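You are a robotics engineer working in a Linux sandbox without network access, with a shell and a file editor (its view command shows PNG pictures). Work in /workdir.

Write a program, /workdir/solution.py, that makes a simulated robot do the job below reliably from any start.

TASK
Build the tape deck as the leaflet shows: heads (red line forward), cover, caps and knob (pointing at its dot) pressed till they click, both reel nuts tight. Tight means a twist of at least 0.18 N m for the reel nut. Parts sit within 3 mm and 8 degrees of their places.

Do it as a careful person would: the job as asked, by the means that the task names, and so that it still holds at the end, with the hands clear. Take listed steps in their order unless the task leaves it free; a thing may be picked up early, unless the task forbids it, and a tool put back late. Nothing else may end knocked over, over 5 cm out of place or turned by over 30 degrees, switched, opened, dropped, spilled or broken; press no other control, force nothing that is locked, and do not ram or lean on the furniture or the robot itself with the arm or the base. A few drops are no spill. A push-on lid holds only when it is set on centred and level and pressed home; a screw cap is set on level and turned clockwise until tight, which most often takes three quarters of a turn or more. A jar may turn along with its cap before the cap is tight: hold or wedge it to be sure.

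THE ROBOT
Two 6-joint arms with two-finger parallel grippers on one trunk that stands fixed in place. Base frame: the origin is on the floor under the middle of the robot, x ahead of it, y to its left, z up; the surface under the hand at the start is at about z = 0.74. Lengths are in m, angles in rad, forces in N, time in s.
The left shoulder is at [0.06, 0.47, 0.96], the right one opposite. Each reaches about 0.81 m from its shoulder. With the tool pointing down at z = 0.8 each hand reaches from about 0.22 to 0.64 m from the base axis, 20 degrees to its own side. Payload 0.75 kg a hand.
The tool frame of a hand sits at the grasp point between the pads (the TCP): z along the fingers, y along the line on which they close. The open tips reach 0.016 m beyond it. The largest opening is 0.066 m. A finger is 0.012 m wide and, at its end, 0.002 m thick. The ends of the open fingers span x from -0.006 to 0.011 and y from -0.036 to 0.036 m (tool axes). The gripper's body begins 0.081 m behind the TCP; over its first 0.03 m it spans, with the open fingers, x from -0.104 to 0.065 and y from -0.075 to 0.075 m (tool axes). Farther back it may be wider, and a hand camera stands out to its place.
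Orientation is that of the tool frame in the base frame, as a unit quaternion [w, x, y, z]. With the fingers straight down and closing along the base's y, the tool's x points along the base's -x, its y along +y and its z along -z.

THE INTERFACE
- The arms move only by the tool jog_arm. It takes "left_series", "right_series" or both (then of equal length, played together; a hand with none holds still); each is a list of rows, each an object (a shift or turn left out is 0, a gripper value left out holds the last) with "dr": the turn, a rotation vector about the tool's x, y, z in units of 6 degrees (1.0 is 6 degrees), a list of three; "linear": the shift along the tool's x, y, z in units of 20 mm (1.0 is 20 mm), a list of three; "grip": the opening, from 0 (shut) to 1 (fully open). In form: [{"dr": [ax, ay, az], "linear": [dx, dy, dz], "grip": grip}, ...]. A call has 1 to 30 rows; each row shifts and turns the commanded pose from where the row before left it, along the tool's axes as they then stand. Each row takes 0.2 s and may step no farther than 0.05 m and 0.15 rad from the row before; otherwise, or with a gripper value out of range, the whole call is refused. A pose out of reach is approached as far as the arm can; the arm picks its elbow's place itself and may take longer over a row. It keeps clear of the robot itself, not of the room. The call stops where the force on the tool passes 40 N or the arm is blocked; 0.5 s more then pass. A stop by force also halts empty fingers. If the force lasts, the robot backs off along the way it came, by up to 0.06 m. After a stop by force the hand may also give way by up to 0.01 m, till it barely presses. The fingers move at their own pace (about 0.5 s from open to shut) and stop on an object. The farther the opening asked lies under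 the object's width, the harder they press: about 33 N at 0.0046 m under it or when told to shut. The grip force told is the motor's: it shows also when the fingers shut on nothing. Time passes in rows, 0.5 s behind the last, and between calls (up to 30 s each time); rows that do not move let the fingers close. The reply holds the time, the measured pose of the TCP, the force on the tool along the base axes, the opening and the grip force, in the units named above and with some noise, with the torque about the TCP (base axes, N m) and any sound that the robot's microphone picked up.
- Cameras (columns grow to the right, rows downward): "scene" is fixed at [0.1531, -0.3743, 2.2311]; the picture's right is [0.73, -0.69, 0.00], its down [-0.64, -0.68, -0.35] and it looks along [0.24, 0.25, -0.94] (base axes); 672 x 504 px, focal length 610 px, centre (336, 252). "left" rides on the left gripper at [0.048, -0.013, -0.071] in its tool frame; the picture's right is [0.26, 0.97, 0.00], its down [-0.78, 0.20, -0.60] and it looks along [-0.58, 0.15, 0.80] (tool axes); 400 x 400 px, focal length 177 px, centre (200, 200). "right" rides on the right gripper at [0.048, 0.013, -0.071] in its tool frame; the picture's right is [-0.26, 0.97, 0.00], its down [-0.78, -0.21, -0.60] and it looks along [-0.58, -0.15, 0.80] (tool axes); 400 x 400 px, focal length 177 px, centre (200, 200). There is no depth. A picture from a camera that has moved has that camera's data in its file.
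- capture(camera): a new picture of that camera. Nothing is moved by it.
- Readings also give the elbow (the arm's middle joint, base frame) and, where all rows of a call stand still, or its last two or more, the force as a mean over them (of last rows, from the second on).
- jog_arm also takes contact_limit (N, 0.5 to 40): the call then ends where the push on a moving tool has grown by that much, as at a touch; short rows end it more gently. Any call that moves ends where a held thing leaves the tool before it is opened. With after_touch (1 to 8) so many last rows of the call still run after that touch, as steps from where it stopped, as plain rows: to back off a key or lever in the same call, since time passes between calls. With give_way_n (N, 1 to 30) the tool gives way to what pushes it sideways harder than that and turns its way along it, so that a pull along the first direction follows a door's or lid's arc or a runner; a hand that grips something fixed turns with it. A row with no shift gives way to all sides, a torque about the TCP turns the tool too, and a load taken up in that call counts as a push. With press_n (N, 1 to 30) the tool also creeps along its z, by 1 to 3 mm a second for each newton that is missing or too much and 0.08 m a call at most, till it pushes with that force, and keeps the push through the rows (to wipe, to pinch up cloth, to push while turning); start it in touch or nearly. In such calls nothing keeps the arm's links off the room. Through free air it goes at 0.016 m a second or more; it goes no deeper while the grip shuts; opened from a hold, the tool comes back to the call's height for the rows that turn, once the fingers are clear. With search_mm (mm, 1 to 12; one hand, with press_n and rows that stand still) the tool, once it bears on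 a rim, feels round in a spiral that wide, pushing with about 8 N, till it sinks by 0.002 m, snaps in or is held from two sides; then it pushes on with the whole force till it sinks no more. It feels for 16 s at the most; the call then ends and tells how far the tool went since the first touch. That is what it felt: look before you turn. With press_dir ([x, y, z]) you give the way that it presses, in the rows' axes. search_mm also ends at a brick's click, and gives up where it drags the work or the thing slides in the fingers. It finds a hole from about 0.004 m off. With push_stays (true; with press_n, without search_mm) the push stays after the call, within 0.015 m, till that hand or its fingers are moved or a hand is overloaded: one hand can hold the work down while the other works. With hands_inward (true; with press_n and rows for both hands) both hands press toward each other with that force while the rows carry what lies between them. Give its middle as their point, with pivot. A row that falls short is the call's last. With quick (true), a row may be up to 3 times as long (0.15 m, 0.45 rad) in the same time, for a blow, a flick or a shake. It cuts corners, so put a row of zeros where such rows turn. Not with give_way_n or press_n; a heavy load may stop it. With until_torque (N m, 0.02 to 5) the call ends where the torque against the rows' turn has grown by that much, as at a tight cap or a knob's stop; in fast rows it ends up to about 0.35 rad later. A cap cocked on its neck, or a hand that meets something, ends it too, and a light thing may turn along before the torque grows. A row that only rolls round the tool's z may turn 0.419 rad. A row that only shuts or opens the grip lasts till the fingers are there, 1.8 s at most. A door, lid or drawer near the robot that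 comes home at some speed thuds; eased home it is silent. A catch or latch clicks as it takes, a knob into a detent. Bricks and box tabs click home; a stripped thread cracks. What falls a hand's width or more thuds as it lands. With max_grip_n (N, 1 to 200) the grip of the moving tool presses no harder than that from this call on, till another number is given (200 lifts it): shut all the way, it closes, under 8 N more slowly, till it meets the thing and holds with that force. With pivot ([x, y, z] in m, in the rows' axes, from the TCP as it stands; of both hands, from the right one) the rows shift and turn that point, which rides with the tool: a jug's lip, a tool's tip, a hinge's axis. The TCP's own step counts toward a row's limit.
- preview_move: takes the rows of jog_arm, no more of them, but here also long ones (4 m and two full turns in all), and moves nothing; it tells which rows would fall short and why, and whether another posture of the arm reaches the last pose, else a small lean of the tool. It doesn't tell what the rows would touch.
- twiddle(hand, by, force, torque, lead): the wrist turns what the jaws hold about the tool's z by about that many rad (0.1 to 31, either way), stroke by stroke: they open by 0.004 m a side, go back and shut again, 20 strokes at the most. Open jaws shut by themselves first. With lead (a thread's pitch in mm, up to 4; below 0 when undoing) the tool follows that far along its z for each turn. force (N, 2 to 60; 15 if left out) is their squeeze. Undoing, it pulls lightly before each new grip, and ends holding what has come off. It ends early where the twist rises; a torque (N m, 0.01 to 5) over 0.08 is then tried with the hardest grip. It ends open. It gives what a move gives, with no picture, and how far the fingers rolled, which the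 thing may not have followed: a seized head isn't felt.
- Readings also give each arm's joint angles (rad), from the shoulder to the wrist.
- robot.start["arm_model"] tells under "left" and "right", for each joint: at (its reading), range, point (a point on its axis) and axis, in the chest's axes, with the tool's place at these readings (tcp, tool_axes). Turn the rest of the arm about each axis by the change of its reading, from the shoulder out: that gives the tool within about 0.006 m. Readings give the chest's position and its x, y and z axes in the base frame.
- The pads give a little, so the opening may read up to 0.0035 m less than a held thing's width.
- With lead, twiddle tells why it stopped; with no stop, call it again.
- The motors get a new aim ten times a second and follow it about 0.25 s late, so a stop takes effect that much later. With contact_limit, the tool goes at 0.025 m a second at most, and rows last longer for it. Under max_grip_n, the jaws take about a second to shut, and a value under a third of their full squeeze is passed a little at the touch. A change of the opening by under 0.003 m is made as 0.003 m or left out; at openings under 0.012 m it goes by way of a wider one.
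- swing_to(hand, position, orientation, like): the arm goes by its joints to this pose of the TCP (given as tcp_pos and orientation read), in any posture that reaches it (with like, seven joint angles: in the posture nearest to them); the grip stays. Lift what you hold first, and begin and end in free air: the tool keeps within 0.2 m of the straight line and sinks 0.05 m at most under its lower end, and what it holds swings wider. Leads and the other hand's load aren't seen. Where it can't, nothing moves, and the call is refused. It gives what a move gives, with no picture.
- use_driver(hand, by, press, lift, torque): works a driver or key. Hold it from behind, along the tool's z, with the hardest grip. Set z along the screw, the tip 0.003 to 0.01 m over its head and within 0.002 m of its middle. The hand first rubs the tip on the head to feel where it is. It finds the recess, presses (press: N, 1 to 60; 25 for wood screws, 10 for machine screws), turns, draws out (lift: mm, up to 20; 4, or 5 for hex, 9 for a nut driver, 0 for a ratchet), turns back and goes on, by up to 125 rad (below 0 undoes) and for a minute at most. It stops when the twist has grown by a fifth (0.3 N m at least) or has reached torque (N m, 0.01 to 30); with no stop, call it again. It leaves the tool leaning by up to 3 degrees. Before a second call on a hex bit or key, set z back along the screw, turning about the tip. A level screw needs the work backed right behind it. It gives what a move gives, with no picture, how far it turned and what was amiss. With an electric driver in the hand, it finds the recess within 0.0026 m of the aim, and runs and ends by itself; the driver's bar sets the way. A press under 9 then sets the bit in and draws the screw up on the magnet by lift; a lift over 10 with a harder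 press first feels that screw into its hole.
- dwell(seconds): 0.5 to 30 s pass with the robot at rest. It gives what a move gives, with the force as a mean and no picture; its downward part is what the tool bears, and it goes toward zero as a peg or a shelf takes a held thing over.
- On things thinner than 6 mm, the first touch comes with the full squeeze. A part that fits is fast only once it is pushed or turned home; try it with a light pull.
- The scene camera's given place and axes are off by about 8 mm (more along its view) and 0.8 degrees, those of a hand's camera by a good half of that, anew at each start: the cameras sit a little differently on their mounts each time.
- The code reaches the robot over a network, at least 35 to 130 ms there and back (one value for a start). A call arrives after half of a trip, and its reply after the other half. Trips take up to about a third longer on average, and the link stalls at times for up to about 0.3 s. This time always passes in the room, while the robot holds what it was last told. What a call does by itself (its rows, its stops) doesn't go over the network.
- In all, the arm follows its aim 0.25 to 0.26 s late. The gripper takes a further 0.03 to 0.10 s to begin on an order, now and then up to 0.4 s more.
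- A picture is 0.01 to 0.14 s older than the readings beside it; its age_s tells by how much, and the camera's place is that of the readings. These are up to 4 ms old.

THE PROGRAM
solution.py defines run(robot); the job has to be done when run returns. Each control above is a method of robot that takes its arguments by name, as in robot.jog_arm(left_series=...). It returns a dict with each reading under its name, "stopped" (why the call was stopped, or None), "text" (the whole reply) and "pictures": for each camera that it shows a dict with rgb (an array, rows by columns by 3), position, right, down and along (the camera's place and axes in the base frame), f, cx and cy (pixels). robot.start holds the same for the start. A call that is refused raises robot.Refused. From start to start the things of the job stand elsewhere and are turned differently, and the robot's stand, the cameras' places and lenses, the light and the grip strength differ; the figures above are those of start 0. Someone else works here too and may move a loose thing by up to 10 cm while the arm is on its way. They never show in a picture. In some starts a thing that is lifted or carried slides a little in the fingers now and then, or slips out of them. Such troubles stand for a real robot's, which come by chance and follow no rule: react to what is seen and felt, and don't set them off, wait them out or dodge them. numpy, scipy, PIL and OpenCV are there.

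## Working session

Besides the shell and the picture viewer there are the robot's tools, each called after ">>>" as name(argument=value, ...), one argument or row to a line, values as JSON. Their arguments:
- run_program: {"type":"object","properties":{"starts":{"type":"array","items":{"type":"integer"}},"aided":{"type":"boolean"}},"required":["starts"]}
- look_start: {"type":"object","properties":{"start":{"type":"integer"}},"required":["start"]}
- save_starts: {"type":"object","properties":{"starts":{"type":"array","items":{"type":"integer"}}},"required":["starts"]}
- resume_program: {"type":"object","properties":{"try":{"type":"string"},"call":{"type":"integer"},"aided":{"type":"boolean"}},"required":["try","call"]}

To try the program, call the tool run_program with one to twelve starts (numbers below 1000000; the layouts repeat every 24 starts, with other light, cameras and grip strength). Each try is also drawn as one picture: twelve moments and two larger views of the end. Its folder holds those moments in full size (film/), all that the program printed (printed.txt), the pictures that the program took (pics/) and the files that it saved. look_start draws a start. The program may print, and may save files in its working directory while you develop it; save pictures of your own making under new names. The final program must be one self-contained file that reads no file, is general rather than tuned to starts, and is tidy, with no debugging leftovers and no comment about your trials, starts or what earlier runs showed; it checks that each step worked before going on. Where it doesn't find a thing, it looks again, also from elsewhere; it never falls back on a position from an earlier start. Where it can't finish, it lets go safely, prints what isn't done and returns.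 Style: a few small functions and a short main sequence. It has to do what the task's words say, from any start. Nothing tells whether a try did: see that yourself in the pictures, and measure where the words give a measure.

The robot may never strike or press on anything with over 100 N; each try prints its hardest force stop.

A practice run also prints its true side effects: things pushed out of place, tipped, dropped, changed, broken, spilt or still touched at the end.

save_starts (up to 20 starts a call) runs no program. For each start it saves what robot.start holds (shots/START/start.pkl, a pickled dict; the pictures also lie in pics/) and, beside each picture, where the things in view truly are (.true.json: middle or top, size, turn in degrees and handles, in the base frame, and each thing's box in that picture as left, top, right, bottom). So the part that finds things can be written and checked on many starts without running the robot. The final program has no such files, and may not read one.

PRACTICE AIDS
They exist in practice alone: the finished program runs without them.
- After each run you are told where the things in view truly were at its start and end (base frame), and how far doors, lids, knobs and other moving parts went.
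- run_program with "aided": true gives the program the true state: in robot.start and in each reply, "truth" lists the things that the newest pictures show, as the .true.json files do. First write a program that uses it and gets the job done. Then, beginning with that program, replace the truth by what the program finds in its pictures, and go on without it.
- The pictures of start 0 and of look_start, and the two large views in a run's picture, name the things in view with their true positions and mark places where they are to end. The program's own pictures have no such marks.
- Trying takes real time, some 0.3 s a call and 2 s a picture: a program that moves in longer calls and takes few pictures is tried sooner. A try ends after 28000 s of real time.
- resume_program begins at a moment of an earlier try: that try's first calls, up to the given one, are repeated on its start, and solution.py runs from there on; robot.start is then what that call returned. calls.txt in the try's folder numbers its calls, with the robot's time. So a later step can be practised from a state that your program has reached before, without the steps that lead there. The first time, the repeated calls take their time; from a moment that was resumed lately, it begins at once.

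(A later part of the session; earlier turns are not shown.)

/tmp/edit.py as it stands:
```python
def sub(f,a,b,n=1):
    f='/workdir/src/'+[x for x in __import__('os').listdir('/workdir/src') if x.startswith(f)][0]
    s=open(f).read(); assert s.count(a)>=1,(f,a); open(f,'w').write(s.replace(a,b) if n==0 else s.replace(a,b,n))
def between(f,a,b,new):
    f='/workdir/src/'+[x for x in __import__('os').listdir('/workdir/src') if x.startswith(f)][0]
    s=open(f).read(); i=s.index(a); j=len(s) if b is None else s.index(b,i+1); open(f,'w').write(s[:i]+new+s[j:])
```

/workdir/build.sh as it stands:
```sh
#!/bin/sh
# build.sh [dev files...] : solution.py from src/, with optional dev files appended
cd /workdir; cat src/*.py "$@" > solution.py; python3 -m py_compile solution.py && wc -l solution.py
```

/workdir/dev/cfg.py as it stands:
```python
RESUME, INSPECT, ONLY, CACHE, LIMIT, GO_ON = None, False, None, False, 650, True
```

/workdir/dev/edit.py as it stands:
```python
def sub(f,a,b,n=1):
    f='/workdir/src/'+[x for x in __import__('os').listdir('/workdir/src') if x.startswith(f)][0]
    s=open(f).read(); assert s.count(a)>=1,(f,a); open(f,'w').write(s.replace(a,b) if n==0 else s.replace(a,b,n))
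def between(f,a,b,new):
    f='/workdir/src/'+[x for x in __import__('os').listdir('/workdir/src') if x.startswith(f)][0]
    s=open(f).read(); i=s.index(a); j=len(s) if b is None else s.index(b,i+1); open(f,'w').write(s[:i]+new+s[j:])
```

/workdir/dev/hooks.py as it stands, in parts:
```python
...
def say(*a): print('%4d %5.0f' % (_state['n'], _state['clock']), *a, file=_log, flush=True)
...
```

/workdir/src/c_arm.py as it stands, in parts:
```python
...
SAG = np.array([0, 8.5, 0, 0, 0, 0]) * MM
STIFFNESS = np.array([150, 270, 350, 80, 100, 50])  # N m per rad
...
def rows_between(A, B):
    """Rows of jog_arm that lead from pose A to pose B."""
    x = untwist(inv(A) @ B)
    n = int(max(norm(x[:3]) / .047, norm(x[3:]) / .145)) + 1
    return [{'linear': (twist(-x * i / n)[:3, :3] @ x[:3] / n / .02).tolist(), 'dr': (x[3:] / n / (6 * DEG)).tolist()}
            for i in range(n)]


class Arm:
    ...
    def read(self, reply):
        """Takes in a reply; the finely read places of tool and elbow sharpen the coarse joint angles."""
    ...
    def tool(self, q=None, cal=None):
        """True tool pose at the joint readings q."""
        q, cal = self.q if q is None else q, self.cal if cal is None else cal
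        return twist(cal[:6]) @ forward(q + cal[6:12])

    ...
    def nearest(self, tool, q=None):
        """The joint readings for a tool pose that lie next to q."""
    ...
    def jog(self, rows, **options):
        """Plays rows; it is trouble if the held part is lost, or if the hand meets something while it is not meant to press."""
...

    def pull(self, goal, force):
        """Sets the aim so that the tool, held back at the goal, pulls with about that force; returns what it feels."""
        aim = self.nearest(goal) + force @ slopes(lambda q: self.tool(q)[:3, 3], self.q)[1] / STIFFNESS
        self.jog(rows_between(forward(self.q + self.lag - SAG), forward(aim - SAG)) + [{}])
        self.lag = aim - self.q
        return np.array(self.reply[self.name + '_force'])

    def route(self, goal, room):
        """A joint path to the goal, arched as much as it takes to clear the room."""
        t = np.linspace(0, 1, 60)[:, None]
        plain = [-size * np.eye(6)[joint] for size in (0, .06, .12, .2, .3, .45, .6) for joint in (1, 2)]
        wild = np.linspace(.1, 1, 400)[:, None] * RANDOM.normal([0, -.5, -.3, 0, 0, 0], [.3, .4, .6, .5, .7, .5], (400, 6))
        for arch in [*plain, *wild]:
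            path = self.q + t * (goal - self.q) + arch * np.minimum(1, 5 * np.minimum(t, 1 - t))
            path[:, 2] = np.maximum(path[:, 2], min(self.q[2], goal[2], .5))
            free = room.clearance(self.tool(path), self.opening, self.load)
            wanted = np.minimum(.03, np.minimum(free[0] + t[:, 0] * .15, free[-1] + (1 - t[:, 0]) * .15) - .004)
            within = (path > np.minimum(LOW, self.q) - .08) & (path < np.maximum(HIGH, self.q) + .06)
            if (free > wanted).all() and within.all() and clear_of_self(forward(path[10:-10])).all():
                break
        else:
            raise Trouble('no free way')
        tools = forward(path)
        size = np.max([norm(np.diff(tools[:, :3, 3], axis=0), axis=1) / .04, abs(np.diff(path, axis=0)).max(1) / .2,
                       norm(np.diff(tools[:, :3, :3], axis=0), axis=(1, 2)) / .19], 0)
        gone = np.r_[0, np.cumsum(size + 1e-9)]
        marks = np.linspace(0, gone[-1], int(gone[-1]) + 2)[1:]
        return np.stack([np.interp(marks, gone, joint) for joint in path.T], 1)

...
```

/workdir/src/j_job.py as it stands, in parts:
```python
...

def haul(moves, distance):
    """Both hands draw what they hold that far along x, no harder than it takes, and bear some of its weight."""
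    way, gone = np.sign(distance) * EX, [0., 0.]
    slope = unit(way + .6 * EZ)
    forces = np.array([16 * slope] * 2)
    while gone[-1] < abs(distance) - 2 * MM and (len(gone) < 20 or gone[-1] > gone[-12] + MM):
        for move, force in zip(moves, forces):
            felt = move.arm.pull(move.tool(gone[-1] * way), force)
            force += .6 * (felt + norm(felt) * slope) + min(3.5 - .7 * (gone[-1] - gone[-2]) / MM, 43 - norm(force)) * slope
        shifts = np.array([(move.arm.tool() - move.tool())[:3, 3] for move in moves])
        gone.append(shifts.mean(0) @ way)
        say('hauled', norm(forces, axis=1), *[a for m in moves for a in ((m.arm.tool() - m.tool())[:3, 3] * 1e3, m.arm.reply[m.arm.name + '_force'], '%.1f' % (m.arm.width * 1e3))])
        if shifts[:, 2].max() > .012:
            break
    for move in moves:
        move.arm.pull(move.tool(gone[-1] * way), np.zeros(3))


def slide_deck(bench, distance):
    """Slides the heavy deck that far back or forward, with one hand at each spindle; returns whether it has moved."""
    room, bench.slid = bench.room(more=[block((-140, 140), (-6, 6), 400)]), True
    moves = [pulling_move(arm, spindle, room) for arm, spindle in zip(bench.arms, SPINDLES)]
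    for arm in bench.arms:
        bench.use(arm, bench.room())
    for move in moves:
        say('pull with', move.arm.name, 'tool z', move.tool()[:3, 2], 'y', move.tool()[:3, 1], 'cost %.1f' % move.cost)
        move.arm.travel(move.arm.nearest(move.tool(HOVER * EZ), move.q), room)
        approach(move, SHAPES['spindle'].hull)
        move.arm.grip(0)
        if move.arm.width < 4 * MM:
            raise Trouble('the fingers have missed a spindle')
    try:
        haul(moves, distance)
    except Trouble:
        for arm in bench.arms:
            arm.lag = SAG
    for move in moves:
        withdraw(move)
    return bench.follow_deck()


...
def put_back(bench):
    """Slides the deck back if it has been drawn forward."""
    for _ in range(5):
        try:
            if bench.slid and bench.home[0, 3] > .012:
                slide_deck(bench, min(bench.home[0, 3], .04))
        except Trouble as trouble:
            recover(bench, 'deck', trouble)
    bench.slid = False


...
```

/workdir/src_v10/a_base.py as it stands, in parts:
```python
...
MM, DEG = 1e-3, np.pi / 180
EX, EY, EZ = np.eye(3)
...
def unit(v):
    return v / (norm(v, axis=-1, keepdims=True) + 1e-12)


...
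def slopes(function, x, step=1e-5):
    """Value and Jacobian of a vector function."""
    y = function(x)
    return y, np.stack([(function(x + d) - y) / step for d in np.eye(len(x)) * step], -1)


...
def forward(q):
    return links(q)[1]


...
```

```bash
cd /workdir && grep -E "pull" runs/036_start88/jog.txt | awk '($1>=106 && $1<=113) || ($1>=151)' | cut -c1-230; grep hauled runs/036_start88/dev.txt | cut -c1-150 | tail -4
```

```text
106 233.7 r pull 2   q [ 420  684 1284  145 1102 1915] tip [ 55.94 -78.85   9.75] w 7.8 F [21.2, 1.6, -8.4] T [-0.13, -0.3, -0.13] G 32.9 | right joints allow a turn about the tool's z of: [1.047, -4.887]
107 234.7 l pull 2   q [ -723  1118   752  -824   713 -1897] tip [57.79 74.9   9.48] w 7.8 F [17.8, -0.8, -13.8] T [0.17, -0.29, 0.35] G 32.8 | left joints allow a turn about the tool's z of: [4.887, -1.047]
108 235.7 r pull 2   q [ 420  684 1286  147 1102 1915] tip [ 55.56 -78.8    9.78] w 7.8 F [20.8, 0.3, -10.5] T [0.0, -0.46, -0.09] G 32.9 | right joints allow a turn about the tool's z of: [1.047, -4.887]
109 236.8 l pull 2  stopped in row 2 (left hand): the arm was blocked; the commanded pose is now the measured one q [ -723  1115   756  -826   714 -1892] tip [56.98 75.04 10.05] w 7.8 F [1.2, -2.8, -3.5] T [0.15, 0.07, 0.03] G 33.
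151 313.1 r pull 2   q [ 420  674 1304  145 1084 1916] tip [ 57.36 -79.63   9.85] w 7.8 F [17.7, 0.5, -8.7] T [-0.04, -0.36, -0.09] G 33.0 | right joints allow a turn about the tool's z of: [1.047, -4.887] / stops so far: 1
152 314.1 l pull 2   q [ -723  1103   783  -845   699 -1873] tip [58.63 75.95  9.54] w 7.8 F [20.2, -2.0, -12.1] T [0.16, 0.0, 0.37] G 33.1 | left joints allow a turn about the tool's z of: [4.887, -1.047] / stops so far: 1
153 315.2 r pull 2   q [ 420  674 1304  146 1089 1916] tip [ 56.5  -79.74   9.83] w 7.8 F [18.6, 2.1, -7.5] T [-0.11, -0.37, -0.1] G 33.4 | right joints allow a turn about the tool's z of: [1.047, -4.887] / stops so far: 1
154 316.3 l pull 2  stopped in row 2 (left hand): the arm was blocked; the commanded pose is now the measured one q [ -723  1100   790  -852   695 -1866] tip [58.36 76.07  9.95] w 7.8 F [3.6, -5.2, -4.3] T [0.22, 0.22, 0.02] G 32.
 147   309 hauled [24.27 23.66] [ 0.33  1.55 -0.98] [14.9, -2.7, -8.0] 7.8 [-0.31 -0.67  1.49] [11.8, 1.2, -10.4] 7.8
 149   311 hauled [28.41 27.1 ] [ 0.29  1.54 -1.09] [20.0, -4.0, -9.1] 7.8 [-0.47 -0.55  1.62] [15.9, 1.4, -9.2] 7.8
 151   313 hauled [32.07 30.49] [ 0.1   1.48 -1.02] [16.2, -1.6, -12.5] 7.8 [-0.57 -0.58  1.77] [17.7, 0.5, -8.7] 7.8
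 153   315 hauled [35.71 34.17] [-0.24  1.46 -1.24] [20.2, -2.0, -12.1] 7.8 [-1.37 -0.68  1.76] [18.6, 2.1, -7.5] 7.8
```

```bash
cd /workdir && cat > /tmp/e1.py <<'EOF'
exec(open('/workdir/dev/edit.py').read())
between('j_', 'def haul(', 'def slide_deck(', '''def haul(moves, distance):
    """Both hands draw what they hold that far along x, no harder than it takes, and bear some of its weight."""
    way, gone, risen = np.sign(distance) * EX, [0., 0.], 0.
    slope = unit(way + .55 * EZ)
    forces = np.array([16 * slope] * 2)
    while gone[-1] < abs(distance) - 3 * MM and risen < .012 and (len(gone) < 20 or gone[-1] > gone[-12] + MM):
        for move, force in zip(moves, forces):
            felt, stretch = move.arm.pull(move.tool(gone[-1] * way), force)
            more = min(3 - (gone[-1] - gone[-2]) / MM, 32 - norm(felt), 400 * (.077 - stretch))
            force += .5 * (felt + norm(felt) * slope) + more * slope
            say('hauled', move.arm.name, '%.0f N %.0f mm' % (norm(force), stretch * 1e3), (move.arm.tool() - move.tool())[:3, 3] * 1e3, felt, move.arm.lag * 1e3)
        shifts = np.array([(move.arm.tool() - move.tool())[:3, 3] for move in moves])
        gone, risen = gone + [shifts.mean(0) @ way], shifts[:, 2].max()
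    for move in moves:
        move.arm.pull(move.arm.tool(), np.zeros(3))


''')
between('c_', '    def pull(', '    def route(', '''    def pull(self, goal, force):
        """Aims so that the tool, held back at the goal, pulls with about that force; tells what it feels and how far it trails."""
        aim = self.nearest(goal) + force @ slopes(lambda q: self.tool(q)[:3, 3], self.q)[1] / STIFFNESS
        self.jog(rows_between(forward(self.q + self.lag - SAG), forward(aim - SAG)) + [{}])
        self.lag = aim - self.q
        return np.array(self.reply[self.name + '_force']), norm((self.tool(aim) - self.tool())[:3, 3])

''')
sub('j_', '''            if bench.slid and bench.home[0, 3] > .012:
                slide_deck(bench, min(bench.home[0, 3], .04))''', '''            if bench.slid and bench.home[0, 3] > .018:
                slide_deck(bench, min(bench.home[0, 3] - .008, .04))''')
EOF
python3 /tmp/e1.py; cat > dev/exp9.py <<'EOF'
ONLY = {65: [5, 6, 8], 75: [5, 6, 8], 88: [5, 6, 8], 98: [5, 6, 8, 9], 86: [5, 6, 8, 9]}
CACHE, LIMIT = True, 1400
EOF
./build.sh dev/hooks.py dev/cfg.py dev/exp8.py dev/exp9.py
```

```text
2203 solution.py
```

>>> run_program(
  starts=[88,75],
)

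```text
start 88: the program ran to its end; ended at 443 s after 253 calls; force stops 0; side effects: none; picture: runs/037_start88/film.png
truly, at the start (base frame, m): reel table middle [0.631, 0.295, 0.748], turned -91.0 degrees; full reel middle [0.564, 0.186, 0.782], turned -102.0 degrees; reel table middle [0.715, -0.494, 0.748], turned -112.0 degrees; empty reel middle [0.544, -0.457, 0.782], turned -83.0 degrees; roller spacer middle [0.711, 0.212, 0.745], turned -9.0 degrees; guide roller middle [0.648, -0.207, 0.747], turned -26.0 degrees; roller spacer middle [0.422, 0.198, 0.757], turned 145.0 degrees; guide roller middle [0.33, -0.402, 0.753], turned 22.0 degrees; roller spacer middle [0.266, 0.18, 0.745], turned 175.0 degrees; pinch roller middle [0.509, -0.639, 0.747], turned 112.0 degrees; reel nut middle [0.396, -0.599, 0.754], turned -10.0 degrees; reel nut middle [0.498, -0.537, 0.749], turned -77.0 degrees; roller cap middle [0.303, -0.362, 0.746], turned 4.0 degrees; roller cap middle [0.278, -0.486, 0.746], turned 116.0 degrees; roller cap middle [0.319, -0.466, 0.746], turned 4.0 degrees; erase head middle [0.619, 0.086, 0.75], turned 80.0 degrees
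truly, at the end (base frame, m): reel table middle [0.631, 0.295, 0.748], turned -91.0 degrees; full reel middle [0.564, 0.186, 0.782], turned -102.0 degrees; reel table middle [0.715, -0.494, 0.748], turned -112.0 degrees; empty reel middle [0.544, -0.457, 0.782], turned -83.0 degrees; roller spacer middle [0.711, 0.212, 0.745], turned -9.0 degrees; guide roller middle [0.429, -0.015, 0.832], turned -79.0 degrees; guide roller middle [0.33, -0.402, 0.753], turned 22.0 degrees; roller spacer middle [0.42, -0.29, 0.82], turned -5.0 degrees; pinch roller middle [0.509, -0.639, 0.747], turned 112.0 degrees; reel nut middle [0.396, -0.599, 0.754], turned -10.0 degrees; reel nut middle [0.498, -0.537, 0.749], turned -77.0 degrees; roller cap middle [0.303, -0.362, 0.746], turned 4.0 degrees; roller cap middle [0.278, -0.486, 0.746], turned 116.0 degrees; roller cap middle [0.319, -0.466, 0.746], turned 4.0 degrees; erase head middle [0.619, 0.086, 0.75], turned 80.0 degrees; record head middle [0.447, 0.275, 0.75], turned -164.0 degrees

start 75: the program ran to its end; ended at 479 s after 281 calls; force stops 0; side effects: none; picture: runs/037_start75/film.png
truly, at the start (base frame, m): reel table middle [0.673, 0.21, 0.748], turned 75.0 degrees; full reel middle [0.515, 0.185, 0.782], turned -115.0 degrees; reel table middle [0.617, -0.497, 0.748], turned 166.0 degrees; empty reel middle [0.501, -0.393, 0.782], turned -50.0 degrees; roller spacer middle [0.249, -0.044, 0.745], turned 59.0 degrees; guide roller middle [0.598, -0.195, 0.747], turned -178.0 degrees; roller spacer middle [0.577, 0.33, 0.745], turned 148.0 degrees; guide roller middle [0.265, -0.489, 0.747], turned -5.0 degrees; roller spacer middle [0.267, 0.21, 0.745], turned -16.0 degrees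; pinch roller middle [0.411, -0.324, 0.759], turned -116.0 degrees; reel nut middle [0.233, -0.438, 0.749], turned -175.0 degrees; reel nut middle [0.345, -0.559, 0.749], turned -151.0 degrees; roller cap middle [0.246, -0.295, 0.746], turned 178.0 degrees; roller cap middle [0.306, -0.368, 0.758], turned -115.0 degrees; roller cap middle [0.234, -0.373, 0.746], turned 1.0 degrees; erase head middle [0.439, 0.191, 0.75], turned 33.0 degrees
truly, at the end (base frame, m): reel table middle [0.673, 0.21, 0.748], turned 75.0 degrees; full reel middle [0.515, 0.185, 0.782], turned -115.0 degrees; reel table middle [0.617, -0.497, 0.748], turned 166.0 degrees; empty reel middle [0.501, -0.393, 0.782], turned -50.0 degrees; guide roller middle [0.379, 0.037, 0.832], turned 177.0 degrees; roller spacer middle [0.577, 0.33, 0.745], turned 148.0 degrees; guide roller middle [0.265, -0.489, 0.747], turned -5.0 degrees; roller spacer middle [0.375, -0.239, 0.82], turned 22.0 degrees; pinch roller middle [0.411, -0.324, 0.759], turned -116.0 degrees; reel nut middle [0.233, -0.438, 0.749], turned -175.0 degrees; reel nut middle [0.345, -0.559, 0.749], turned -151.0 degrees; roller cap middle [0.246, -0.295, 0.746], turned 178.0 degrees; roller cap middle [0.306, -0.368, 0.758], turned -115.0 degrees; roller cap middle [0.234, -0.373, 0.746], turned 1.0 degrees; erase head middle [0.439, 0.191, 0.75], turned 33.0 degrees; record head middle [0.378, 0.266, 0.758], turned -88.0 degrees
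```

```bash
cd /workdir && for s in 88 75; do grep -E "=====|haul|home|TROUBLE|drag|move |FAILED|examined" runs/037_start$s/dev.txt | cut -c1-170 | awk '/hauled/{n++; if(n%9) next} {print}' | head -50; grep -c blocked runs/037_start$s/jog.txt; done
```

```text
   2     6 ===== 5 spacer
   8    18 move left tool z [-0.15  0.21 -0.97] x [-0.56  0.78  0.26] way [0. 0. 1.] cost 0.6
  31    75 examined spacer [ 1.47 -0.92  1.    0.    0.    0.  ] score 0.79
  31    75 ===== 6 spacer
  41    96 move right tool z [ 0.03  0.5  -0.87] x [0.05 0.86 0.5 ] way [0. 0. 1.] cost 2.0
  69   164 examined spacer [0.27 0.01 0.06 0.   0.   0.  ] score 0.58
  69   164 ===== 8 guide roller
 107   234 hauled left 26 N 82 mm [-0.2   0.88 -2.19] [ 15.3  -0.6 -12.2] [-101.65  -32.55   -0.44  -31.16   30.24    3.31]
 116   243 hauled right 42 N 47 mm [-3.4  -0.76  0.61] [ 23.8   1.2 -14.5] [ 73.14 -29.43  18.1   32.6   39.13  -0.78]
 125   252 hauled left 25 N 80 mm [-7.41 -1.07 -1.8 ] [17.9 -4.8 -8.5] [-100.59  -38.63    3.18  -19.04   20.78   -7.27]
 134   261 hauled right 55 N 53 mm [-22.25  -4.89   1.52] [ 27.3  -0.3 -14.5] [ 85.88 -42.34  21.5   36.23  30.36   2.47]
 143   270 hauled left 35 N 84 mm [-22.25  -6.81  -1.92] [18.1 -2.7 -8.5] [-103.21  -63.89   20.7   -25.07   10.06    5.79]
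 155   287 home [28.05  6.22  0.01  0.04  0.02 73.41]
 161   301 move right tool z [ 0.19  0.18 -0.97] x [0.71 0.66 0.26] way [0. 0. 1.] cost 2.0
 193   356 examined guide roller [0.86 0.54 1.31 0.   0.   0.  ] score 0.46
 223   406 hauled right 29 N 41 mm [-0.16 -0.77 -1.26] [-15.3  -2.2  -9.2] [-39.68 -37.64 -28.24  -7.22 -39.86   1.61]
 232   414 hauled left 23 N 77 mm [ 1.34  2.62 -2.36] [-13.2  -0.2  -9.1] [ 91.63 -27.25 -24.45  -5.37 -28.84   6.9 ]
 241   423 hauled right 47 N 63 mm [20.58  2.56 12.95] [-21.8   0.4 -18.2] [-77.26 -29.52 -59.08 -22.26 -31.81   3.8 ]
 252   440 home [10.56  3.44  0.    0.02  0.01 33.67]
0
   2     6 ===== 5 spacer
   9    24 move left tool z [-0.  0. -1.] x [ 0.95 -0.33 -0.  ] way [0. 0. 1.] cost 0.3
  40    86 examined spacer [-0.02 -1.06  0.65  0.    0.    0.  ] score 0.77
  40    86 ===== 6 spacer
  46    99 move left tool z [-0.  0. -1.] x [ 0.91 -0.42 -0.  ] way [0. 0. 1.] cost 3.0
  72   146 move right tool z [-0.  0. -1.] x [ 0.94 -0.34 -0.  ] way [0. 0. 1.] cost 0.2
  98   207 examined spacer [ 0.43  0.56 -0.59  0.    0.    0.  ] score 0.69
  98   207 ===== 8 guide roller
 134   268 hauled left 29 N 79 mm [-0.84  0.28 -0.08] [ 17.4  -0.8 -12.2] [-107.66  -22.78    3.27  -46.9    25.25    1.76]
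 143   278 hauled right 41 N 53 mm [-3.11 -0.09  0.44] [ 21.9   0.3 -12.9] [ 84.73 -28.3   18.51  39.26  36.26  -1.44]
 152   286 hauled left 29 N 77 mm [-7.59 -0.55  0.35] [16.   2.1 -7.5] [-105.5   -36.09   11.61  -44.21    8.18    1.38]
 161   296 hauled right 53 N 62 mm [-20.31  -2.86   1.56] [ 25.2   0.2 -15.8] [104.9  -37.57  24.98  42.79  28.22   2.58]
 180   319 home [28.45  3.63  0.07  0.1  -0.1  44.67]
 186   331 move right tool z [ 0.25  0.07 -0.97] x [0.93 0.27 0.26] way [0. 0. 1.] cost 1.0
 214   379 examined guide roller [-0.26  0.58  1.47  0.    0.    0.  ] score 0.40
 244   435 hauled left 19 N 40 mm [ 0.61  0.46 -2.45] [-5.2  1.2 -5.3] [ 43.07 -30.17  -7.56   1.33 -33.22   3.2 ]
 253   444 hauled right 32 N 47 mm [ 0.14 -0.1  -1.19] [-20.4  -0.8 -11.4] [-57.67 -26.28 -36.23 -24.85 -38.95   2.83]
 262   453 hauled left 30 N 77 mm [ 3.37  0.79 -1.93] [-15.5   2.7 -11.9] [ 96.58 -29.37 -37.5   17.12 -28.66  -2.74]
 280   476 home [ 7.88  1.84  0.02  0.03 -0.03 13.46]
0
```

```bash
cd /workdir && sed -i 's/650, True/1200, True/' dev/cfg.py && ./build.sh dev/hooks.py dev/cfg.py dev/exp8.py && rm -rf src_v11 && cp -r src src_v11
```

```text
2201 solution.py
```

>>> run_program(
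  starts=[97,99,107,110,112,113,114,115,116,117,118,119],
)

```text
start 97: the simulator could not run this start; take another

start 99: the simulator could not run this start; take another

start 107: the program ran to its end; ended at 3929 s after 1640 calls; force stops 0; side effects: none; picture: runs/038_start107/film.png
truly, at the start (base frame, m): reel table middle [0.628, 0.335, 0.748], turned 29.0 degrees; full reel middle [0.626, 0.08, 0.782], turned -111.0 degrees; reel table middle [0.659, -0.709, 0.748], turned 23.0 degrees; empty reel middle [0.619, -0.486, 0.782], turned -64.0 degrees; roller spacer middle [0.569, 0.188, 0.745], turned 166.0 degrees; guide roller middle [0.694, -0.564, 0.747], turned 33.0 degrees; roller spacer middle [0.47, 0.273, 0.745], turned 152.0 degrees; guide roller middle [0.686, -0.439, 0.747], turned 101.0 degrees; roller spacer middle [0.327, -0.022, 0.745], turned 153.0 degrees; pinch roller middle [0.539, -0.607, 0.755], turned 29.0 degrees; reel nut middle [0.363, -0.619, 0.749], turned -152.0 degrees; reel nut middle [0.441, -0.684, 0.749], turned -81.0 degrees; roller cap middle [0.338, -0.349, 0.746], turned 44.0 degrees; roller cap middle [0.427, -0.487, 0.758], turned 71.0 degrees; roller cap middle [0.363, -0.493, 0.746], turned 20.0 degrees; erase head middle [0.549, 0.006, 0.75], turned -134.0 degrees
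truly, at the end (base frame, m): reel table middle [0.583, -0.12, 0.823], turned 106.0 degrees; full reel middle [0.583, -0.12, 0.837], turned -86.0 degrees; reel table middle [0.583, -0.28, 0.823], turned 3.0 degrees; empty reel middle [0.583, -0.28, 0.837], turned 152.0 degrees; guide roller middle [0.485, -0.338, 0.832], turned -24.0 degrees; guide roller middle [0.485, -0.062, 0.832], turned 72.0 degrees; roller spacer middle [0.485, -0.062, 0.82], turned -148.0 degrees; pinch roller middle [0.433, -0.294, 0.832], turned -17.0 degrees; reel nut middle [0.583, -0.12, 0.852], turned 170.0 degrees; reel nut middle [0.583, -0.28, 0.852], turned 128.0 degrees; roller cap middle [0.485, -0.062, 0.847], turned 96.0 degrees; roller cap middle [0.485, -0.338, 0.847], turned 172.0 degrees; roller cap middle [0.433, -0.294, 0.847], turned 170.0 degrees; head cover middle [0.457, -0.188, 0.833], turned -90.0 degrees; speed knob middle [0.422, -0.075, 0.825], turned -88.0 degrees

start 110: the program ran to its end; ended at 4359 s after 2012 calls; force stops 0; side effects: none; picture: runs/038_start110/film.png
truly, at the start (base frame, m): reel table middle [0.688, 0.336, 0.748], turned 55.0 degrees; full reel middle [0.523, 0.321, 0.782], turned -116.0 degrees; reel table middle [0.475, -0.472, 0.748], turned 90.0 degrees; empty reel middle [0.548, -0.288, 0.782], turned -69.0 degrees; roller spacer middle [0.615, 0.23, 0.745], turned 149.0 degrees; guide roller middle [0.609, -0.144, 0.747], turned 6.0 degrees; roller spacer middle [0.62, 0.109, 0.745], turned -125.0 degrees; guide roller middle [0.461, -0.367, 0.747], turned -30.0 degrees; roller spacer middle [0.377, 0.286, 0.747], turned 83.0 degrees; pinch roller middle [0.417, -0.478, 0.747], turned -6.0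 degrees; reel nut middle [0.261, -0.446, 0.749], turned -118.0 degrees; reel nut middle [0.379, -0.431, 0.754], turned 30.0 degrees; roller cap middle [0.229, -0.133, 0.746], turned 155.0 degrees; roller cap middle [0.236, -0.293, 0.746], turned -66.0 degrees; roller cap middle [0.23, -0.357, 0.746], turned -14.0 degrees; erase head middle [0.432, 0.237, 0.75], turned 89.0 degrees
truly, at the end (base frame, m): reel table middle [0.477, 0.081, 0.823], turned -33.0 degrees; full reel middle [0.619, 0.125, 0.746], turned 61.0 degrees; reel table middle [0.477, -0.079, 0.823], turned 109.0 degrees; empty reel middle [0.477, -0.078, 0.837], turned 78.0 degrees; guide roller middle [0.38, 0.139, 0.832], turned -66.0 degrees; guide roller middle [0.379, -0.137, 0.832], turned -157.0 degrees; pinch roller middle [0.328, -0.093, 0.832], turned 58.0 degrees; reel nut middle [0.477, -0.079, 0.852], turned -167.0 degrees; reel nut middle [0.477, 0.081, 0.852], turned 132.0 degrees; roller cap middle [0.379, 0.139, 0.847], turned -18.0 degrees; roller cap middle [0.379, -0.137, 0.847], turned -33.0 degrees; roller cap middle [0.327, -0.093, 0.847], turned 16.0 degrees; head cover middle [0.351, 0.013, 0.833], turned -90.0 degrees; speed knob middle [0.316, 0.126, 0.825], turned -92.0 degrees
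FAILED 16 dev time limit

start 112: the program ran to its end; ended at 5037 s after 2431 calls; force stops 0; side effects: none; picture: runs/038_start112/film.png
truly, at the start (base frame, m): reel table middle [0.631, 0.295, 0.748], turned -91.0 degrees; full reel middle [0.564, 0.186, 0.782], turned -102.0 degrees; reel table middle [0.715, -0.494, 0.748], turned -112.0 degrees; empty reel middle [0.544, -0.457, 0.782], turned -83.0 degrees; roller spacer middle [0.711, 0.212, 0.745], turned -9.0 degrees; guide roller middle [0.648, -0.207, 0.747], turned -26.0 degrees; roller spacer middle [0.422, 0.198, 0.757], turned 145.0 degrees; guide roller middle [0.33, -0.402, 0.753], turned 22.0 degrees; roller spacer middle [0.266, 0.18, 0.745], turned 175.0 degrees; pinch roller middle [0.509, -0.639, 0.747], turned 112.0 degrees; reel nut middle [0.396, -0.599, 0.754], turned -10.0 degrees; reel nut middle [0.498, -0.537, 0.749], turned -77.0 degrees; roller cap middle [0.303, -0.362, 0.746], turned 4.0 degrees; roller cap middle [0.278, -0.486, 0.746], turned 116.0 degrees; roller cap middle [0.319, -0.466, 0.746], turned 4.0 degrees; erase head middle [0.619, 0.086, 0.75], turned 80.0 degrees
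truly, at the end (base frame, m): full reel middle [0.529, -0.075, 0.837], turned -90.0 degrees; reel table middle [0.524, -0.235, 0.823], turned 160.0 degrees; empty reel middle [0.525, -0.235, 0.837], turned 108.0 degrees; guide roller middle [0.432, -0.015, 0.832], turned -35.0 degrees; roller spacer middle [0.432, -0.015, 0.82], turned -179.0 degrees; guide roller middle [0.425, -0.291, 0.832], turned 149.0 degrees; pinch roller middle [0.375, -0.245, 0.832], turned -150.0 degrees; reel nut middle [0.558, -0.214, 0.824], turned 79.0 degrees; reel nut middle [0.529, -0.075, 0.852], turned 127.0 degrees; roller cap middle [0.432, -0.015, 0.847], turned 75.0 degrees; roller cap middle [0.374, -0.245, 0.847], turned 78.0 degrees; roller cap middle [0.425, -0.29, 0.847], turned 34.0 degrees; head cover middle [0.401, -0.14, 0.833], turned -91.0 degrees; speed knob middle [0.369, -0.026, 0.825], turned -95.0 degrees
FAILED 19 no reel nut is to be found within reach

start 113: the program ran to its end; ended at 3415 s after 1554 calls; force stops 0; side effects: none; picture: runs/038_start113/film.png
truly, at the start (base frame, m): reel table middle [0.634, 0.353, 0.748], turned 153.0 degrees; full reel middle [0.583, 0.239, 0.782], turned -136.0 degrees; reel table middle [0.29, -0.308, 0.748], turned 108.0 degrees; empty reel middle [0.579, -0.343, 0.782], turned -63.0 degrees; roller spacer middle [0.397, 0.367, 0.745], turned 43.0 degrees; guide roller middle [0.641, -0.086, 0.747], turned 104.0 degrees; roller spacer middle [0.28, -0.077, 0.745], turned -41.0 degrees; guide roller middle [0.557, -0.425, 0.747], turned 36.0 degrees; roller spacer middle [0.333, 0.398, 0.745], turned -53.0 degrees; pinch roller middle [0.307, -0.388, 0.747], turned -12.0 degrees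; reel nut middle [0.411, -0.445, 0.761], turned -151.0 degrees; reel nut middle [0.457, -0.505, 0.749], turned -50.0 degrees; roller cap middle [0.354, -0.282, 0.758], turned 46.0 degrees; roller cap middle [0.356, -0.324, 0.758], turned -129.0 degrees; roller cap middle [0.328, -0.514, 0.746], turned 39.0 degrees; erase head middle [0.524, 0.155, 0.75], turned 97.0 degrees
truly, at the end (base frame, m): full reel middle [0.526, 0.021, 0.837], turned 167.0 degrees; reel table middle [0.518, -0.139, 0.823], turned -156.0 degrees; empty reel middle [0.518, -0.139, 0.837], turned -174.0 degrees; guide roller middle [0.43, 0.084, 0.832], turned 74.0 degrees; guide roller middle [0.417, -0.192, 0.832], turned 157.0 degrees; pinch roller middle [0.367, -0.146, 0.832], turned 66.0 degrees; reel nut middle [0.525, 0.021, 0.852], turned 18.0 degrees; reel nut middle [0.517, -0.139, 0.852], turned 103.0 degrees; roller cap middle [0.43, 0.084, 0.847], turned 12.0 degrees; roller cap middle [0.417, -0.192, 0.847], turned 72.0 degrees; roller cap middle [0.367, -0.145, 0.847], turned 167.0 degrees; head cover middle [0.396, -0.041, 0.833], turned -93.0 degrees; speed knob middle [0.367, 0.074, 0.825], turned -93.0 degrees

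start 114: the program ran to its end; ended at 3910 s after 1681 calls; force stops 0; side effects: none; picture: runs/038_start114/film.png
truly, at the start (base frame, m): reel table middle [0.234, 0.231, 0.748], turned -143.0 degrees; full reel middle [0.527, 0.177, 0.782], turned -106.0 degrees; reel table middle [0.553, -0.597, 0.748], turned 83.0 degrees; empty reel middle [0.582, -0.398, 0.782], turned -91.0 degrees; roller spacer middle [0.345, 0.245, 0.757], turned 77.0 degrees; guide roller middle [0.563, -0.311, 0.747], turned 68.0 degrees; roller spacer middle [0.37, 0.384, 0.745], turned -76.0 degrees; guide roller middle [0.304, -0.382, 0.752], turned 123.0 degrees; roller spacer middle [0.677, 0.225, 0.745], turned 164.0 degrees; pinch roller middle [0.369, -0.582, 0.747], turned -128.0 degrees; reel nut middle [0.245, -0.524, 0.749], turned 147.0 degrees; reel nut middle [0.438, -0.526, 0.756], turned 124.0 degrees; roller cap middle [0.254, -0.285, 0.746], turned -62.0 degrees; roller cap middle [0.348, -0.39, 0.758], turned -95.0 degrees; roller cap middle [0.326, -0.467, 0.758], turned -138.0 degrees; erase head middle [0.382, 0.146, 0.758], turned -88.0 degrees
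truly, at the end (base frame, m): reel table middle [0.483, -0.021, 0.823], turned 48.0 degrees; full reel middle [0.483, -0.02, 0.837], turned -91.0 degrees; reel table middle [0.483, -0.18, 0.823], turned 170.0 degrees; empty reel middle [0.483, -0.18, 0.837], turned -98.0 degrees; roller spacer middle [0.385, 0.038, 0.82], turned 66.0 degrees; guide roller middle [0.385, 0.038, 0.832], turned -131.0 degrees; guide roller middle [0.385, -0.238, 0.832], turned -149.0 degrees; roller spacer middle [0.677, 0.225, 0.745], turned 164.0 degrees; pinch roller middle [0.333, -0.194, 0.822], turned -91.0 degrees; reel nut middle [0.483, -0.18, 0.852], turned -47.0 degrees; reel nut middle [0.483, -0.02, 0.852], turned -160.0 degrees; roller cap middle [0.385, 0.038, 0.847], turned -124.0 degrees; roller cap middle [0.385, -0.238, 0.847], turned 8.0 degrees; roller cap middle [0.333, -0.194, 0.847], turned 153.0 degrees; head cover middle [0.357, -0.088, 0.833], turned -90.0 degrees; speed knob middle [0.322, 0.025, 0.825], turned -92.0 degrees
FAILED 7 dev time limit

start 115: the program ran to its end; ended at 3055 s after 1317 calls; force stops 0; side effects: none; picture: runs/038_start115/film.png
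truly, at the start (base frame, m): reel table middle [0.37, 0.359, 0.748], turned -22.0 degrees; full reel middle [0.638, 0.054, 0.782], turned -108.0 degrees; reel table middle [0.653, -0.637, 0.748], turned 39.0 degrees; empty reel middle [0.587, -0.525, 0.782], turned -67.0 degrees; roller spacer middle [0.505, -0.037, 0.745], turned -141.0 degrees; guide roller middle [0.472, -0.459, 0.759], turned -38.0 degrees; roller spacer middle [0.465, 0.207, 0.745], turned -34.0 degrees; guide roller middle [0.288, -0.479, 0.747], turned -13.0 degrees; roller spacer middle [0.6, 0.215, 0.745], turned -83.0 degrees; pinch roller middle [0.48, -0.565, 0.754], turned -114.0 degrees; reel nut middle [0.345, -0.617, 0.761], turned 26.0 degrees; reel nut middle [0.4, -0.719, 0.749], turned 41.0 degrees; roller cap middle [0.342, -0.496, 0.746], turned -43.0 degrees; roller cap middle [0.294, -0.541, 0.746], turned 84.0 degrees; roller cap middle [0.297, -0.588, 0.746], turned -27.0 degrees; erase head middle [0.524, 0.04, 0.75], turned 17.0 degrees
truly, at the end (base frame, m): reel table middle [0.533, -0.33, 0.823], turned -113.0 degrees; full reel middle [0.533, -0.17, 0.837], turned -102.0 degrees; reel table middle [0.533, -0.17, 0.823], turned 18.0 degrees; empty reel middle [0.533, -0.33, 0.837], turned -42.0 degrees; roller spacer middle [0.435, -0.112, 0.82], turned 149.0 degrees; guide roller middle [0.435, -0.112, 0.832], turned -176.0 degrees; guide roller middle [0.435, -0.388, 0.832], turned 22.0 degrees; pinch roller middle [0.383, -0.344, 0.832], turned -156.0 degrees; reel nut middle [0.533, -0.17, 0.852], turned 75.0 degrees; reel nut middle [0.533, -0.33, 0.852], turned 55.0 degrees; roller cap middle [0.435, -0.112, 0.847], turned 99.0 degrees; roller cap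 middle [0.435, -0.388, 0.847], turned -14.0 degrees; roller cap middle [0.383, -0.344, 0.847], turned -76.0 degrees; head cover middle [0.407, -0.238, 0.833], turned -90.0 degrees; speed knob middle [0.372, -0.125, 0.825], turned -90.0 degrees

start 116: the simulator could not run this start; take another

start 117: the program ran to its end; ended at 2900 s after 1268 calls; force stops 0; side effects: none; picture: runs/038_start117/film.png
truly, at the start (base frame, m): reel table middle [0.62, 0.36, 0.748], turned 134.0 degrees; full reel middle [0.616, 0.18, 0.782], turned -84.0 degrees; reel table middle [0.65, -0.593, 0.748], turned 24.0 degrees; empty reel middle [0.682, -0.398, 0.782], turned -40.0 degrees; roller spacer middle [0.56, 0.288, 0.745], turned -21.0 degrees; guide roller middle [0.658, -0.53, 0.747], turned 87.0 degrees; roller spacer middle [0.352, 0.215, 0.745], turned -160.0 degrees; guide roller middle [0.536, -0.498, 0.747], turned -135.0 degrees; roller spacer middle [0.359, 0.358, 0.745], turned -140.0 degrees; pinch roller middle [0.431, -0.517, 0.759], turned -7.0 degrees; reel nut middle [0.422, -0.571, 0.749], turned -17.0 degrees; reel nut middle [0.477, -0.496, 0.761], turned -92.0 degrees; roller cap middle [0.355, -0.368, 0.746], turned 63.0 degrees; roller cap middle [0.419, -0.343, 0.758], turned -109.0 degrees; roller cap middle [0.349, -0.312, 0.746], turned -25.0 degrees; erase head middle [0.526, 0.105, 0.75], turned 91.0 degrees
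truly, at the end (base frame, m): full reel middle [0.583, -0.02, 0.837], turned -75.0 degrees; reel table middle [0.584, -0.181, 0.823], turned 12.0 degrees; empty reel middle [0.583, -0.18, 0.837], turned -46.0 degrees; guide roller middle [0.485, -0.238, 0.832], turned 43.0 degrees; guide roller middle [0.486, 0.037, 0.832], turned 173.0 degrees; pinch roller middle [0.433, -0.194, 0.832], turned -4.0 degrees; reel nut middle [0.583, -0.18, 0.852], turned -13.0 degrees; reel nut middle [0.583, -0.02, 0.852], turned -2.0 degrees; roller cap middle [0.433, -0.194, 0.847], turned -153.0 degrees; roller cap middle [0.485, -0.238, 0.847], turned -140.0 degrees; roller cap middle [0.485, 0.038, 0.847], turned 172.0 degrees; head cover middle [0.457, -0.088, 0.833], turned -90.0 degrees; speed knob middle [0.422, 0.025, 0.825], turned -90.0 degrees

start 118: the program ran to its end; ended at 3881 s after 1748 calls; force stops 0; side effects: none; picture: runs/038_start118/film.png
truly, at the start (base frame, m): reel table middle [0.597, 0.355, 0.748], turned -109.0 degrees; full reel middle [0.695, 0.227, 0.782], turned -101.0 degrees; reel table middle [0.684, -0.504, 0.748], turned -78.0 degrees; empty reel middle [0.663, -0.327, 0.782], turned -69.0 degrees; roller spacer middle [0.375, -0.048, 0.745], turned 33.0 degrees; guide roller middle [0.373, -0.179, 0.747], turned -128.0 degrees; roller spacer middle [0.483, 0.244, 0.757], turned 73.0 degrees; guide roller middle [0.634, -0.409, 0.747], turned 116.0 degrees; roller spacer middle [0.419, 0.309, 0.757], turned 162.0 degrees; pinch roller middle [0.413, -0.37, 0.747], turned -106.0 degrees; reel nut middle [0.443, -0.514, 0.749], turned -95.0 degrees; reel nut middle [0.55, -0.509, 0.761], turned 177.0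 degrees; roller cap middle [0.378, -0.268, 0.746], turned 173.0 degrees; roller cap middle [0.491, -0.372, 0.758], turned -63.0 degrees; roller cap middle [0.507, -0.433, 0.758], turned -91.0 degrees; erase head middle [0.458, 0.212, 0.758], turned -92.0 degrees
truly, at the end (base frame, m): full reel middle [0.633, 0.03, 0.837], turned -87.0 degrees; reel table middle [0.633, -0.13, 0.823], turned -46.0 degrees; empty reel middle [0.633, -0.13, 0.837], turned 101.0 degrees; guide roller middle [0.535, 0.088, 0.832], turned -58.0 degrees; guide roller middle [0.535, -0.188, 0.832], turned 15.0 degrees; pinch roller middle [0.483, -0.144, 0.832], turned 150.0 degrees; reel nut middle [0.633, -0.13, 0.852], turned 171.0 degrees; reel nut middle [0.633, 0.03, 0.852], turned 27.0 degrees; roller cap middle [0.535, 0.088, 0.847], turned 164.0 degrees; roller cap middle [0.535, -0.188, 0.847], turned 43.0 degrees; roller cap middle [0.483, -0.144, 0.847], turned -35.0 degrees; erase head middle [0.384, -0.011, 0.754], turned -13.0 degrees; head cover middle [0.507, -0.038, 0.833], turned -90.0 degrees; speed knob middle [0.472, 0.075, 0.825], turned -88.0 degrees
FAILED 0 dev time limit

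start 119: the program ran to its end; ended at 3753 s after 1637 calls; force stops 1, the hardest at 44 N; side effects: none; picture: runs/038_start119/film.png
truly, at the start (base frame, m): reel table middle [0.725, 0.359, 0.748], turned 104.0 degrees; full reel middle [0.63, 0.19, 0.782], turned -130.0 degrees; reel table middle [0.575, -0.504, 0.748], turned 83.0 degrees; empty reel middle [0.615, -0.385, 0.782], turned -65.0 degrees; roller spacer middle [0.357, -0.041, 0.745], turned 140.0 degrees; guide roller middle [0.522, -0.372, 0.753], turned 76.0 degrees; roller spacer middle [0.564, 0.325, 0.745], turned -31.0 degrees; guide roller middle [0.658, -0.311, 0.747], turned -47.0 degrees; roller spacer middle [0.336, -0.147, 0.745], turned 66.0 degrees; pinch roller middle [0.342, -0.471, 0.747], turned 90.0 degrees; reel nut middle [0.422, -0.536, 0.754], turned -2.0 degrees; reel nut middle [0.495, -0.566, 0.749], turned 145.0 degrees; roller cap middle [0.353, -0.295, 0.746], turned 47.0 degrees; roller cap middle [0.366, -0.414, 0.746], turned 173.0 degrees; roller cap middle [0.465, -0.469, 0.758], turned 108.0 degrees; erase head middle [0.544, 0.124, 0.75], turned 28.0 degrees
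truly, at the end (base frame, m): full reel middle [0.584, -0.02, 0.837], turned -145.0 degrees; reel table middle [0.583, -0.18, 0.823], turned 0.0 degrees; empty reel middle [0.583, -0.18, 0.837], turned -22.0 degrees; guide roller middle [0.485, -0.238, 0.832], turned 19.0 degrees; guide roller middle [0.485, 0.038, 0.832], turned -81.0 degrees; roller spacer middle [0.485, -0.238, 0.82], turned 10.0 degrees; pinch roller middle [0.433, -0.194, 0.832], turned -24.0 degrees; reel nut middle [0.583, -0.02, 0.852], turned 81.0 degrees; reel nut middle [0.583, -0.18, 0.852], turned 47.0 degrees; roller cap middle [0.485, 0.038, 0.847], turned 9.0 degrees; roller cap middle [0.485, -0.238, 0.847], turned -159.0 degrees; roller cap middle [0.433, -0.194, 0.847], turned -145.0 degrees; head cover middle [0.457, -0.088, 0.833], turned -90.0 degrees; speed knob middle [0.422, 0.025, 0.825], turned -91.0 degrees
```

```bash
cd /workdir; python3 dev/sum.py 038 2>&1 | cut -c1-260 | head -90
```

```text
97 
99  0:0s  
107  0:168s m m slid | 1:198s m m | 3:490s m m m slid push push push push m | 4:260s m m slid m push | 8:266s drag drag drag m !it has slipped out of the fing seek m | 10:240s seek seek m | 18:421s m t 
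110  1:410s drag drag !it is hemmed in drag drag drag drag seek m m slid | 2:170s m m slid | 6:308s m | 8:190s seek m m | 16:1203s m !it has slipped out of the fing seek seek seek m !it has slipped out of the fing seek seek seek seek seek seek seek seek seek s
112  0:243s drag drag drag m m | 1:193s m m push | 3:207s m m m slid | 8:329s m | 18:1302s m t seek m !it does not take the thread m m !the fingers did not close on i m m !the fingers did not close on i m slid m t | 19:1482s m seek seek seek !there is no way t
113  6:153s m m slid | 8:814s m 
114  0:269s m slid m slid m | 4:150s m slid push | 7:1202s seek seek seek seek seek seek seek seek !there is no way to get at it seek seek FAILED | 18:464s m m t 
115  0:123s m slid | 1:92s m slid | 2:195s m m | 4:425s m !the fingers did not close on i m !the fingers did not close on i m seek m slid slid m | 10:106s m slid push | 11:86s m slid | 17:110s m !the fingers did not close on i m 
116  0:0s  
117  11:268s m seek m m | 18:476s m t 
118  0:1200s m slid m slid m slid m slid m slid m slid m slid m slid m slid m slid m slid m !the fingers did not close on i m m slid m slid m slid FAILED | 18:638s m m t !a pose is out of reach t 
119  3:639s m !the left hand has met somethin seek m push push push m push push push push m | 4:307s m m slid m push | 8:258s drag drag drag m !the fingers did not close on i drag drag drag drag drag drag m | 11:120s m push | 18:465s m t 
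```

```bash
cd /workdir && cat dev/st.sh dev/v.py; dev/st.sh 38 118 0 "lined|hover|at grasp" 170 | head -60
```

```text
#!/bin/sh
# st.sh run start step [grep -v pattern]
awk -v s="$3" '/=====/{on=($4==s)} on' /workdir/runs/0$1_start$2/dev.txt | grep -vE "${4:-identify|lined up|at grasp}" | sed -E 's/ +/ /g; s/\[ /[/g; s/ \]/]/g; s/np\.//g' | cut -c1-${5:-150}
"""v.py run start n[,n..] ...: the pictures behind the notes at these calls, with the fitted shape."""
exec(open('/workdir/dev/o.py').read())
ims=[]; run=int(sys.argv[1]); size=int(os.environ.get('S',170)); cols=int(os.environ.get('C',8))
for a in sys.argv[2:]:
    s,ns=a.split(':'); R=Run(run,int(s))
    for n in map(int,ns.split(',')):
        for m in [m for m in R.meta if m['n']==n and not m.get('pic')]:
            kind=[m[k] for k in('inspected','examined','watched','gauge') if k in m][0]; sh=SHAPES[kind]
            for v in m.get('views',[n]):
                p=R.pic(v); M=m.get('pose',m.get('seen'))
                if 'gauge' in m: p.from_hand()
                ims.append(show(sh,M,p,'%s %d %s %.2f'%(s,v,kind[:6],m['score']),size) if not os.environ.get('RAW') else overlay(p,text='%s %d %s'%(s,v,kind[:6]),centre=M[:3,3],rad=sh.size.max()*.6+float(os.environ['RAW']),size=size,gamma=.8))
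montage(ims,cols)
 65 105 ===== 0 erase head
 73 127 orient erase head 0 0.41 0.41
 73 127 identify erase head 1.24 [('knob', 0.46), ('record head', 0.7), ('play head', 0.9)]
 73 127 inspected erase head [-115.91 261.74 -52.5] -> erase head [-115.32 262. -52.5] up [0. 0. 1.] score 1.24
 73 127 move left tool z [-0.01 -0.5 -0.87] x [-0.02 -0.87 0.5] way [0. 0. 1.] cost 1.4
 82 152 gripped 20.9 of 22.0 miss in tool [-0.59 -0.87 -0.55 -1.75 0.65 -2.61]
 84 154 orient erase head 2 0.05 0.00
 84 154 gauge 1.11 was 0.81 shift [-1.06 -0. 0.54] turn [0. -6.12 0.] w 20.9
 84 154 next True [-68. 49. 17.5] up [0. 0. 1.] tool z [-0. -0.5 -0.87] cost 0.7
 86 157 orient erase head 2 0.06 0.00
 86 157 gauge 0.99 was 0.65 shift [-0.59 -0.04 -1.01] turn [94.48 -0. -153.21] SLID w 20.9
 86 157 next False [-195. 40. -56.5] up [0. 0. 1.] tool z [0.54 -0.1 -0.84] cost 4.2
 89 190 orient erase head 0 0.07 0.07
 89 190 gauge 1.03 was 1.01 shift [-0.24 -0.01 0.2] turn [0. -0.07 0.] w 20.9
 96 203 set down [1.19 0.37 0.12]
 107 231 orient erase head 0 0.36 0.36
 107 231 identify erase head 1.16 [('pinch roller', 0.25), ('knob', 0.37), ('record head', 0.64), ('play head', 0.89)]
 107 231 inspected erase head [-195. 40. -56.5] -> erase head [-192.33 38.99 -56.5] up [0. 0. 1.] score 1.16
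 107 231 move left tool z [0.5 -0.07 -0.87] x [0.86 -0.12 0.5] way [0. 0. 1.] cost 1.4
 117 256 gripped 20.9 of 22.0 miss in tool [-0.28 -0.93 0.59 1.49 -0.65 -5.16]
 119 258 orient erase head 2 0.07 0.00
 119 258 gauge 1.03 was 0.86 shift [-0.19 -0.04 0.03] turn [94.17 -0. -153.4] SLID w 20.9
 119 258 next False [-195. 40. -56.5] up [0. 0. 1.] tool z [0.54 -0.09 -0.84] cost 4.2
 121 265 orient erase head 0 0.06 0.06
 121 265 gauge 1.02 was 1.02 shift [-0.05 -0.01 0.05] turn [0. -0.07 -0.] w 20.9
 128 277 set down [0.35 -0.76 -0.42]
 140 306 orient erase head 0 0.37 0.37
 140 306 identify erase head 1.10 [('knob', 0.31), ('play head', 0.9)]
 140 306 inspected erase head [-195. 40. -56.5] -> erase head [-192.83 38.23 -56.5] up [0. 0. 1.] score 1.10
 140 306 move left tool z [0.49 -0.09 -0.87] x [0.85 -0.15 0.5] way [0. 0. 1.] cost 1.4
 149 328 gripped 20.9 of 22.0 miss in tool [1.08 1.7 0.49 -3.17 5.48 -2.5]
 151 330 orient erase head 2 0.06 0.00
 151 330 gauge 1.03 was 0.57 shift [0.38 -0.02 -0.44] turn [95.44 -0. -152.61] SLID w 20.9
 151 330 next False [-195. 40. -56.5] up [0. 0. 1.] tool z [0.55 -0.1 -0.83] cost 4.2
 153 354 orient erase head 0 0.06 0.06
 153 354 gauge 0.99 was 0.99 shift [0.04 -0.02 -0.1] turn [-0. 0.12 0.] w 20.9
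 158 364 set down [0.66 -1.59 0.13]
 170 392 orient erase head 0 0.40 0.40
 170 392 identify erase head 1.16 [('knob', 0.32), ('record head', 0.66), ('play head', 0.94)]
 170 392 inspected erase head [-195. 40. -56.5] -> erase head [-192.08 37.27 -56.5] up [0. 0. 1.] score 1.16
 170 392 move left tool z [0.49 -0.08 -0.87] x [0.85 -0.15 0.5] way [0. 0. 1.] cost 1.4
 184 422 gripped 20.9 of 22.0 miss in tool [-0.18 -0.89 1.11 1.5 -3.2 -7.63]
 186 424 orient erase head 2 0.06 0.00
 186 424 gauge 1.02 was 0.88 shift [-0.64 -0.07 -0.33] turn [95.05 -0. -152.86] SLID w 20.9
 186 424 next False [-195. 40. -56.5] up [0. 0. 1.] tool z [0.55 -0.1 -0.83] cost 4.2
 188 432 orient erase head 0 0.06 0.06
 188 432 gauge 0.99 was 0.99 shift [0.06 -0.01 -0.24] turn [0. -0.15 -0.] w 20.9
 192 440 set down [0.42 0.55 -0.1]
 203 467 orient erase head 0 0.38 0.38
 203 467 identify erase head 1.14 [('knob', 0.29), ('record head', 0.65), ('play head', 0.93)]
 203 467 inspected erase head [-195. 40. -56.5] -> erase head [-192.41 39.08 -56.5] up [0. 0. 1.] score 1.14
 203 467 move left tool z [0.49 -0.07 -0.87] x [0.86 -0.13 0.5] way [0. 0. 1.] cost 1.4
 216 496 gripped 20.9 of 22.0 miss in tool [2.19 0.13 1.55 0.41 5.6 -7.84]
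 218 497 orient erase head 2 0.07 0.00
 218 497 gauge 0.94 was 0.45 shift [0.63 0.02 -0.78] turn [96.25 -0. -152.1] SLID w 20.9
 218 497 next False [-195. 40. -56.5] up [0. 0. 1.] tool z [0.56 -0.1 -0.82] cost 4.2
 220 505 orient erase head 0 0.07 0.07
 220 505 gauge 0.90 was 0.89 shift [0.16 0.01 -0.4] turn [-0. -0.18 0.] w 20.9
 227 517 set down [1.29 -2.58 0.71]
 239 546 orient erase head 0 0.39 0.39
```

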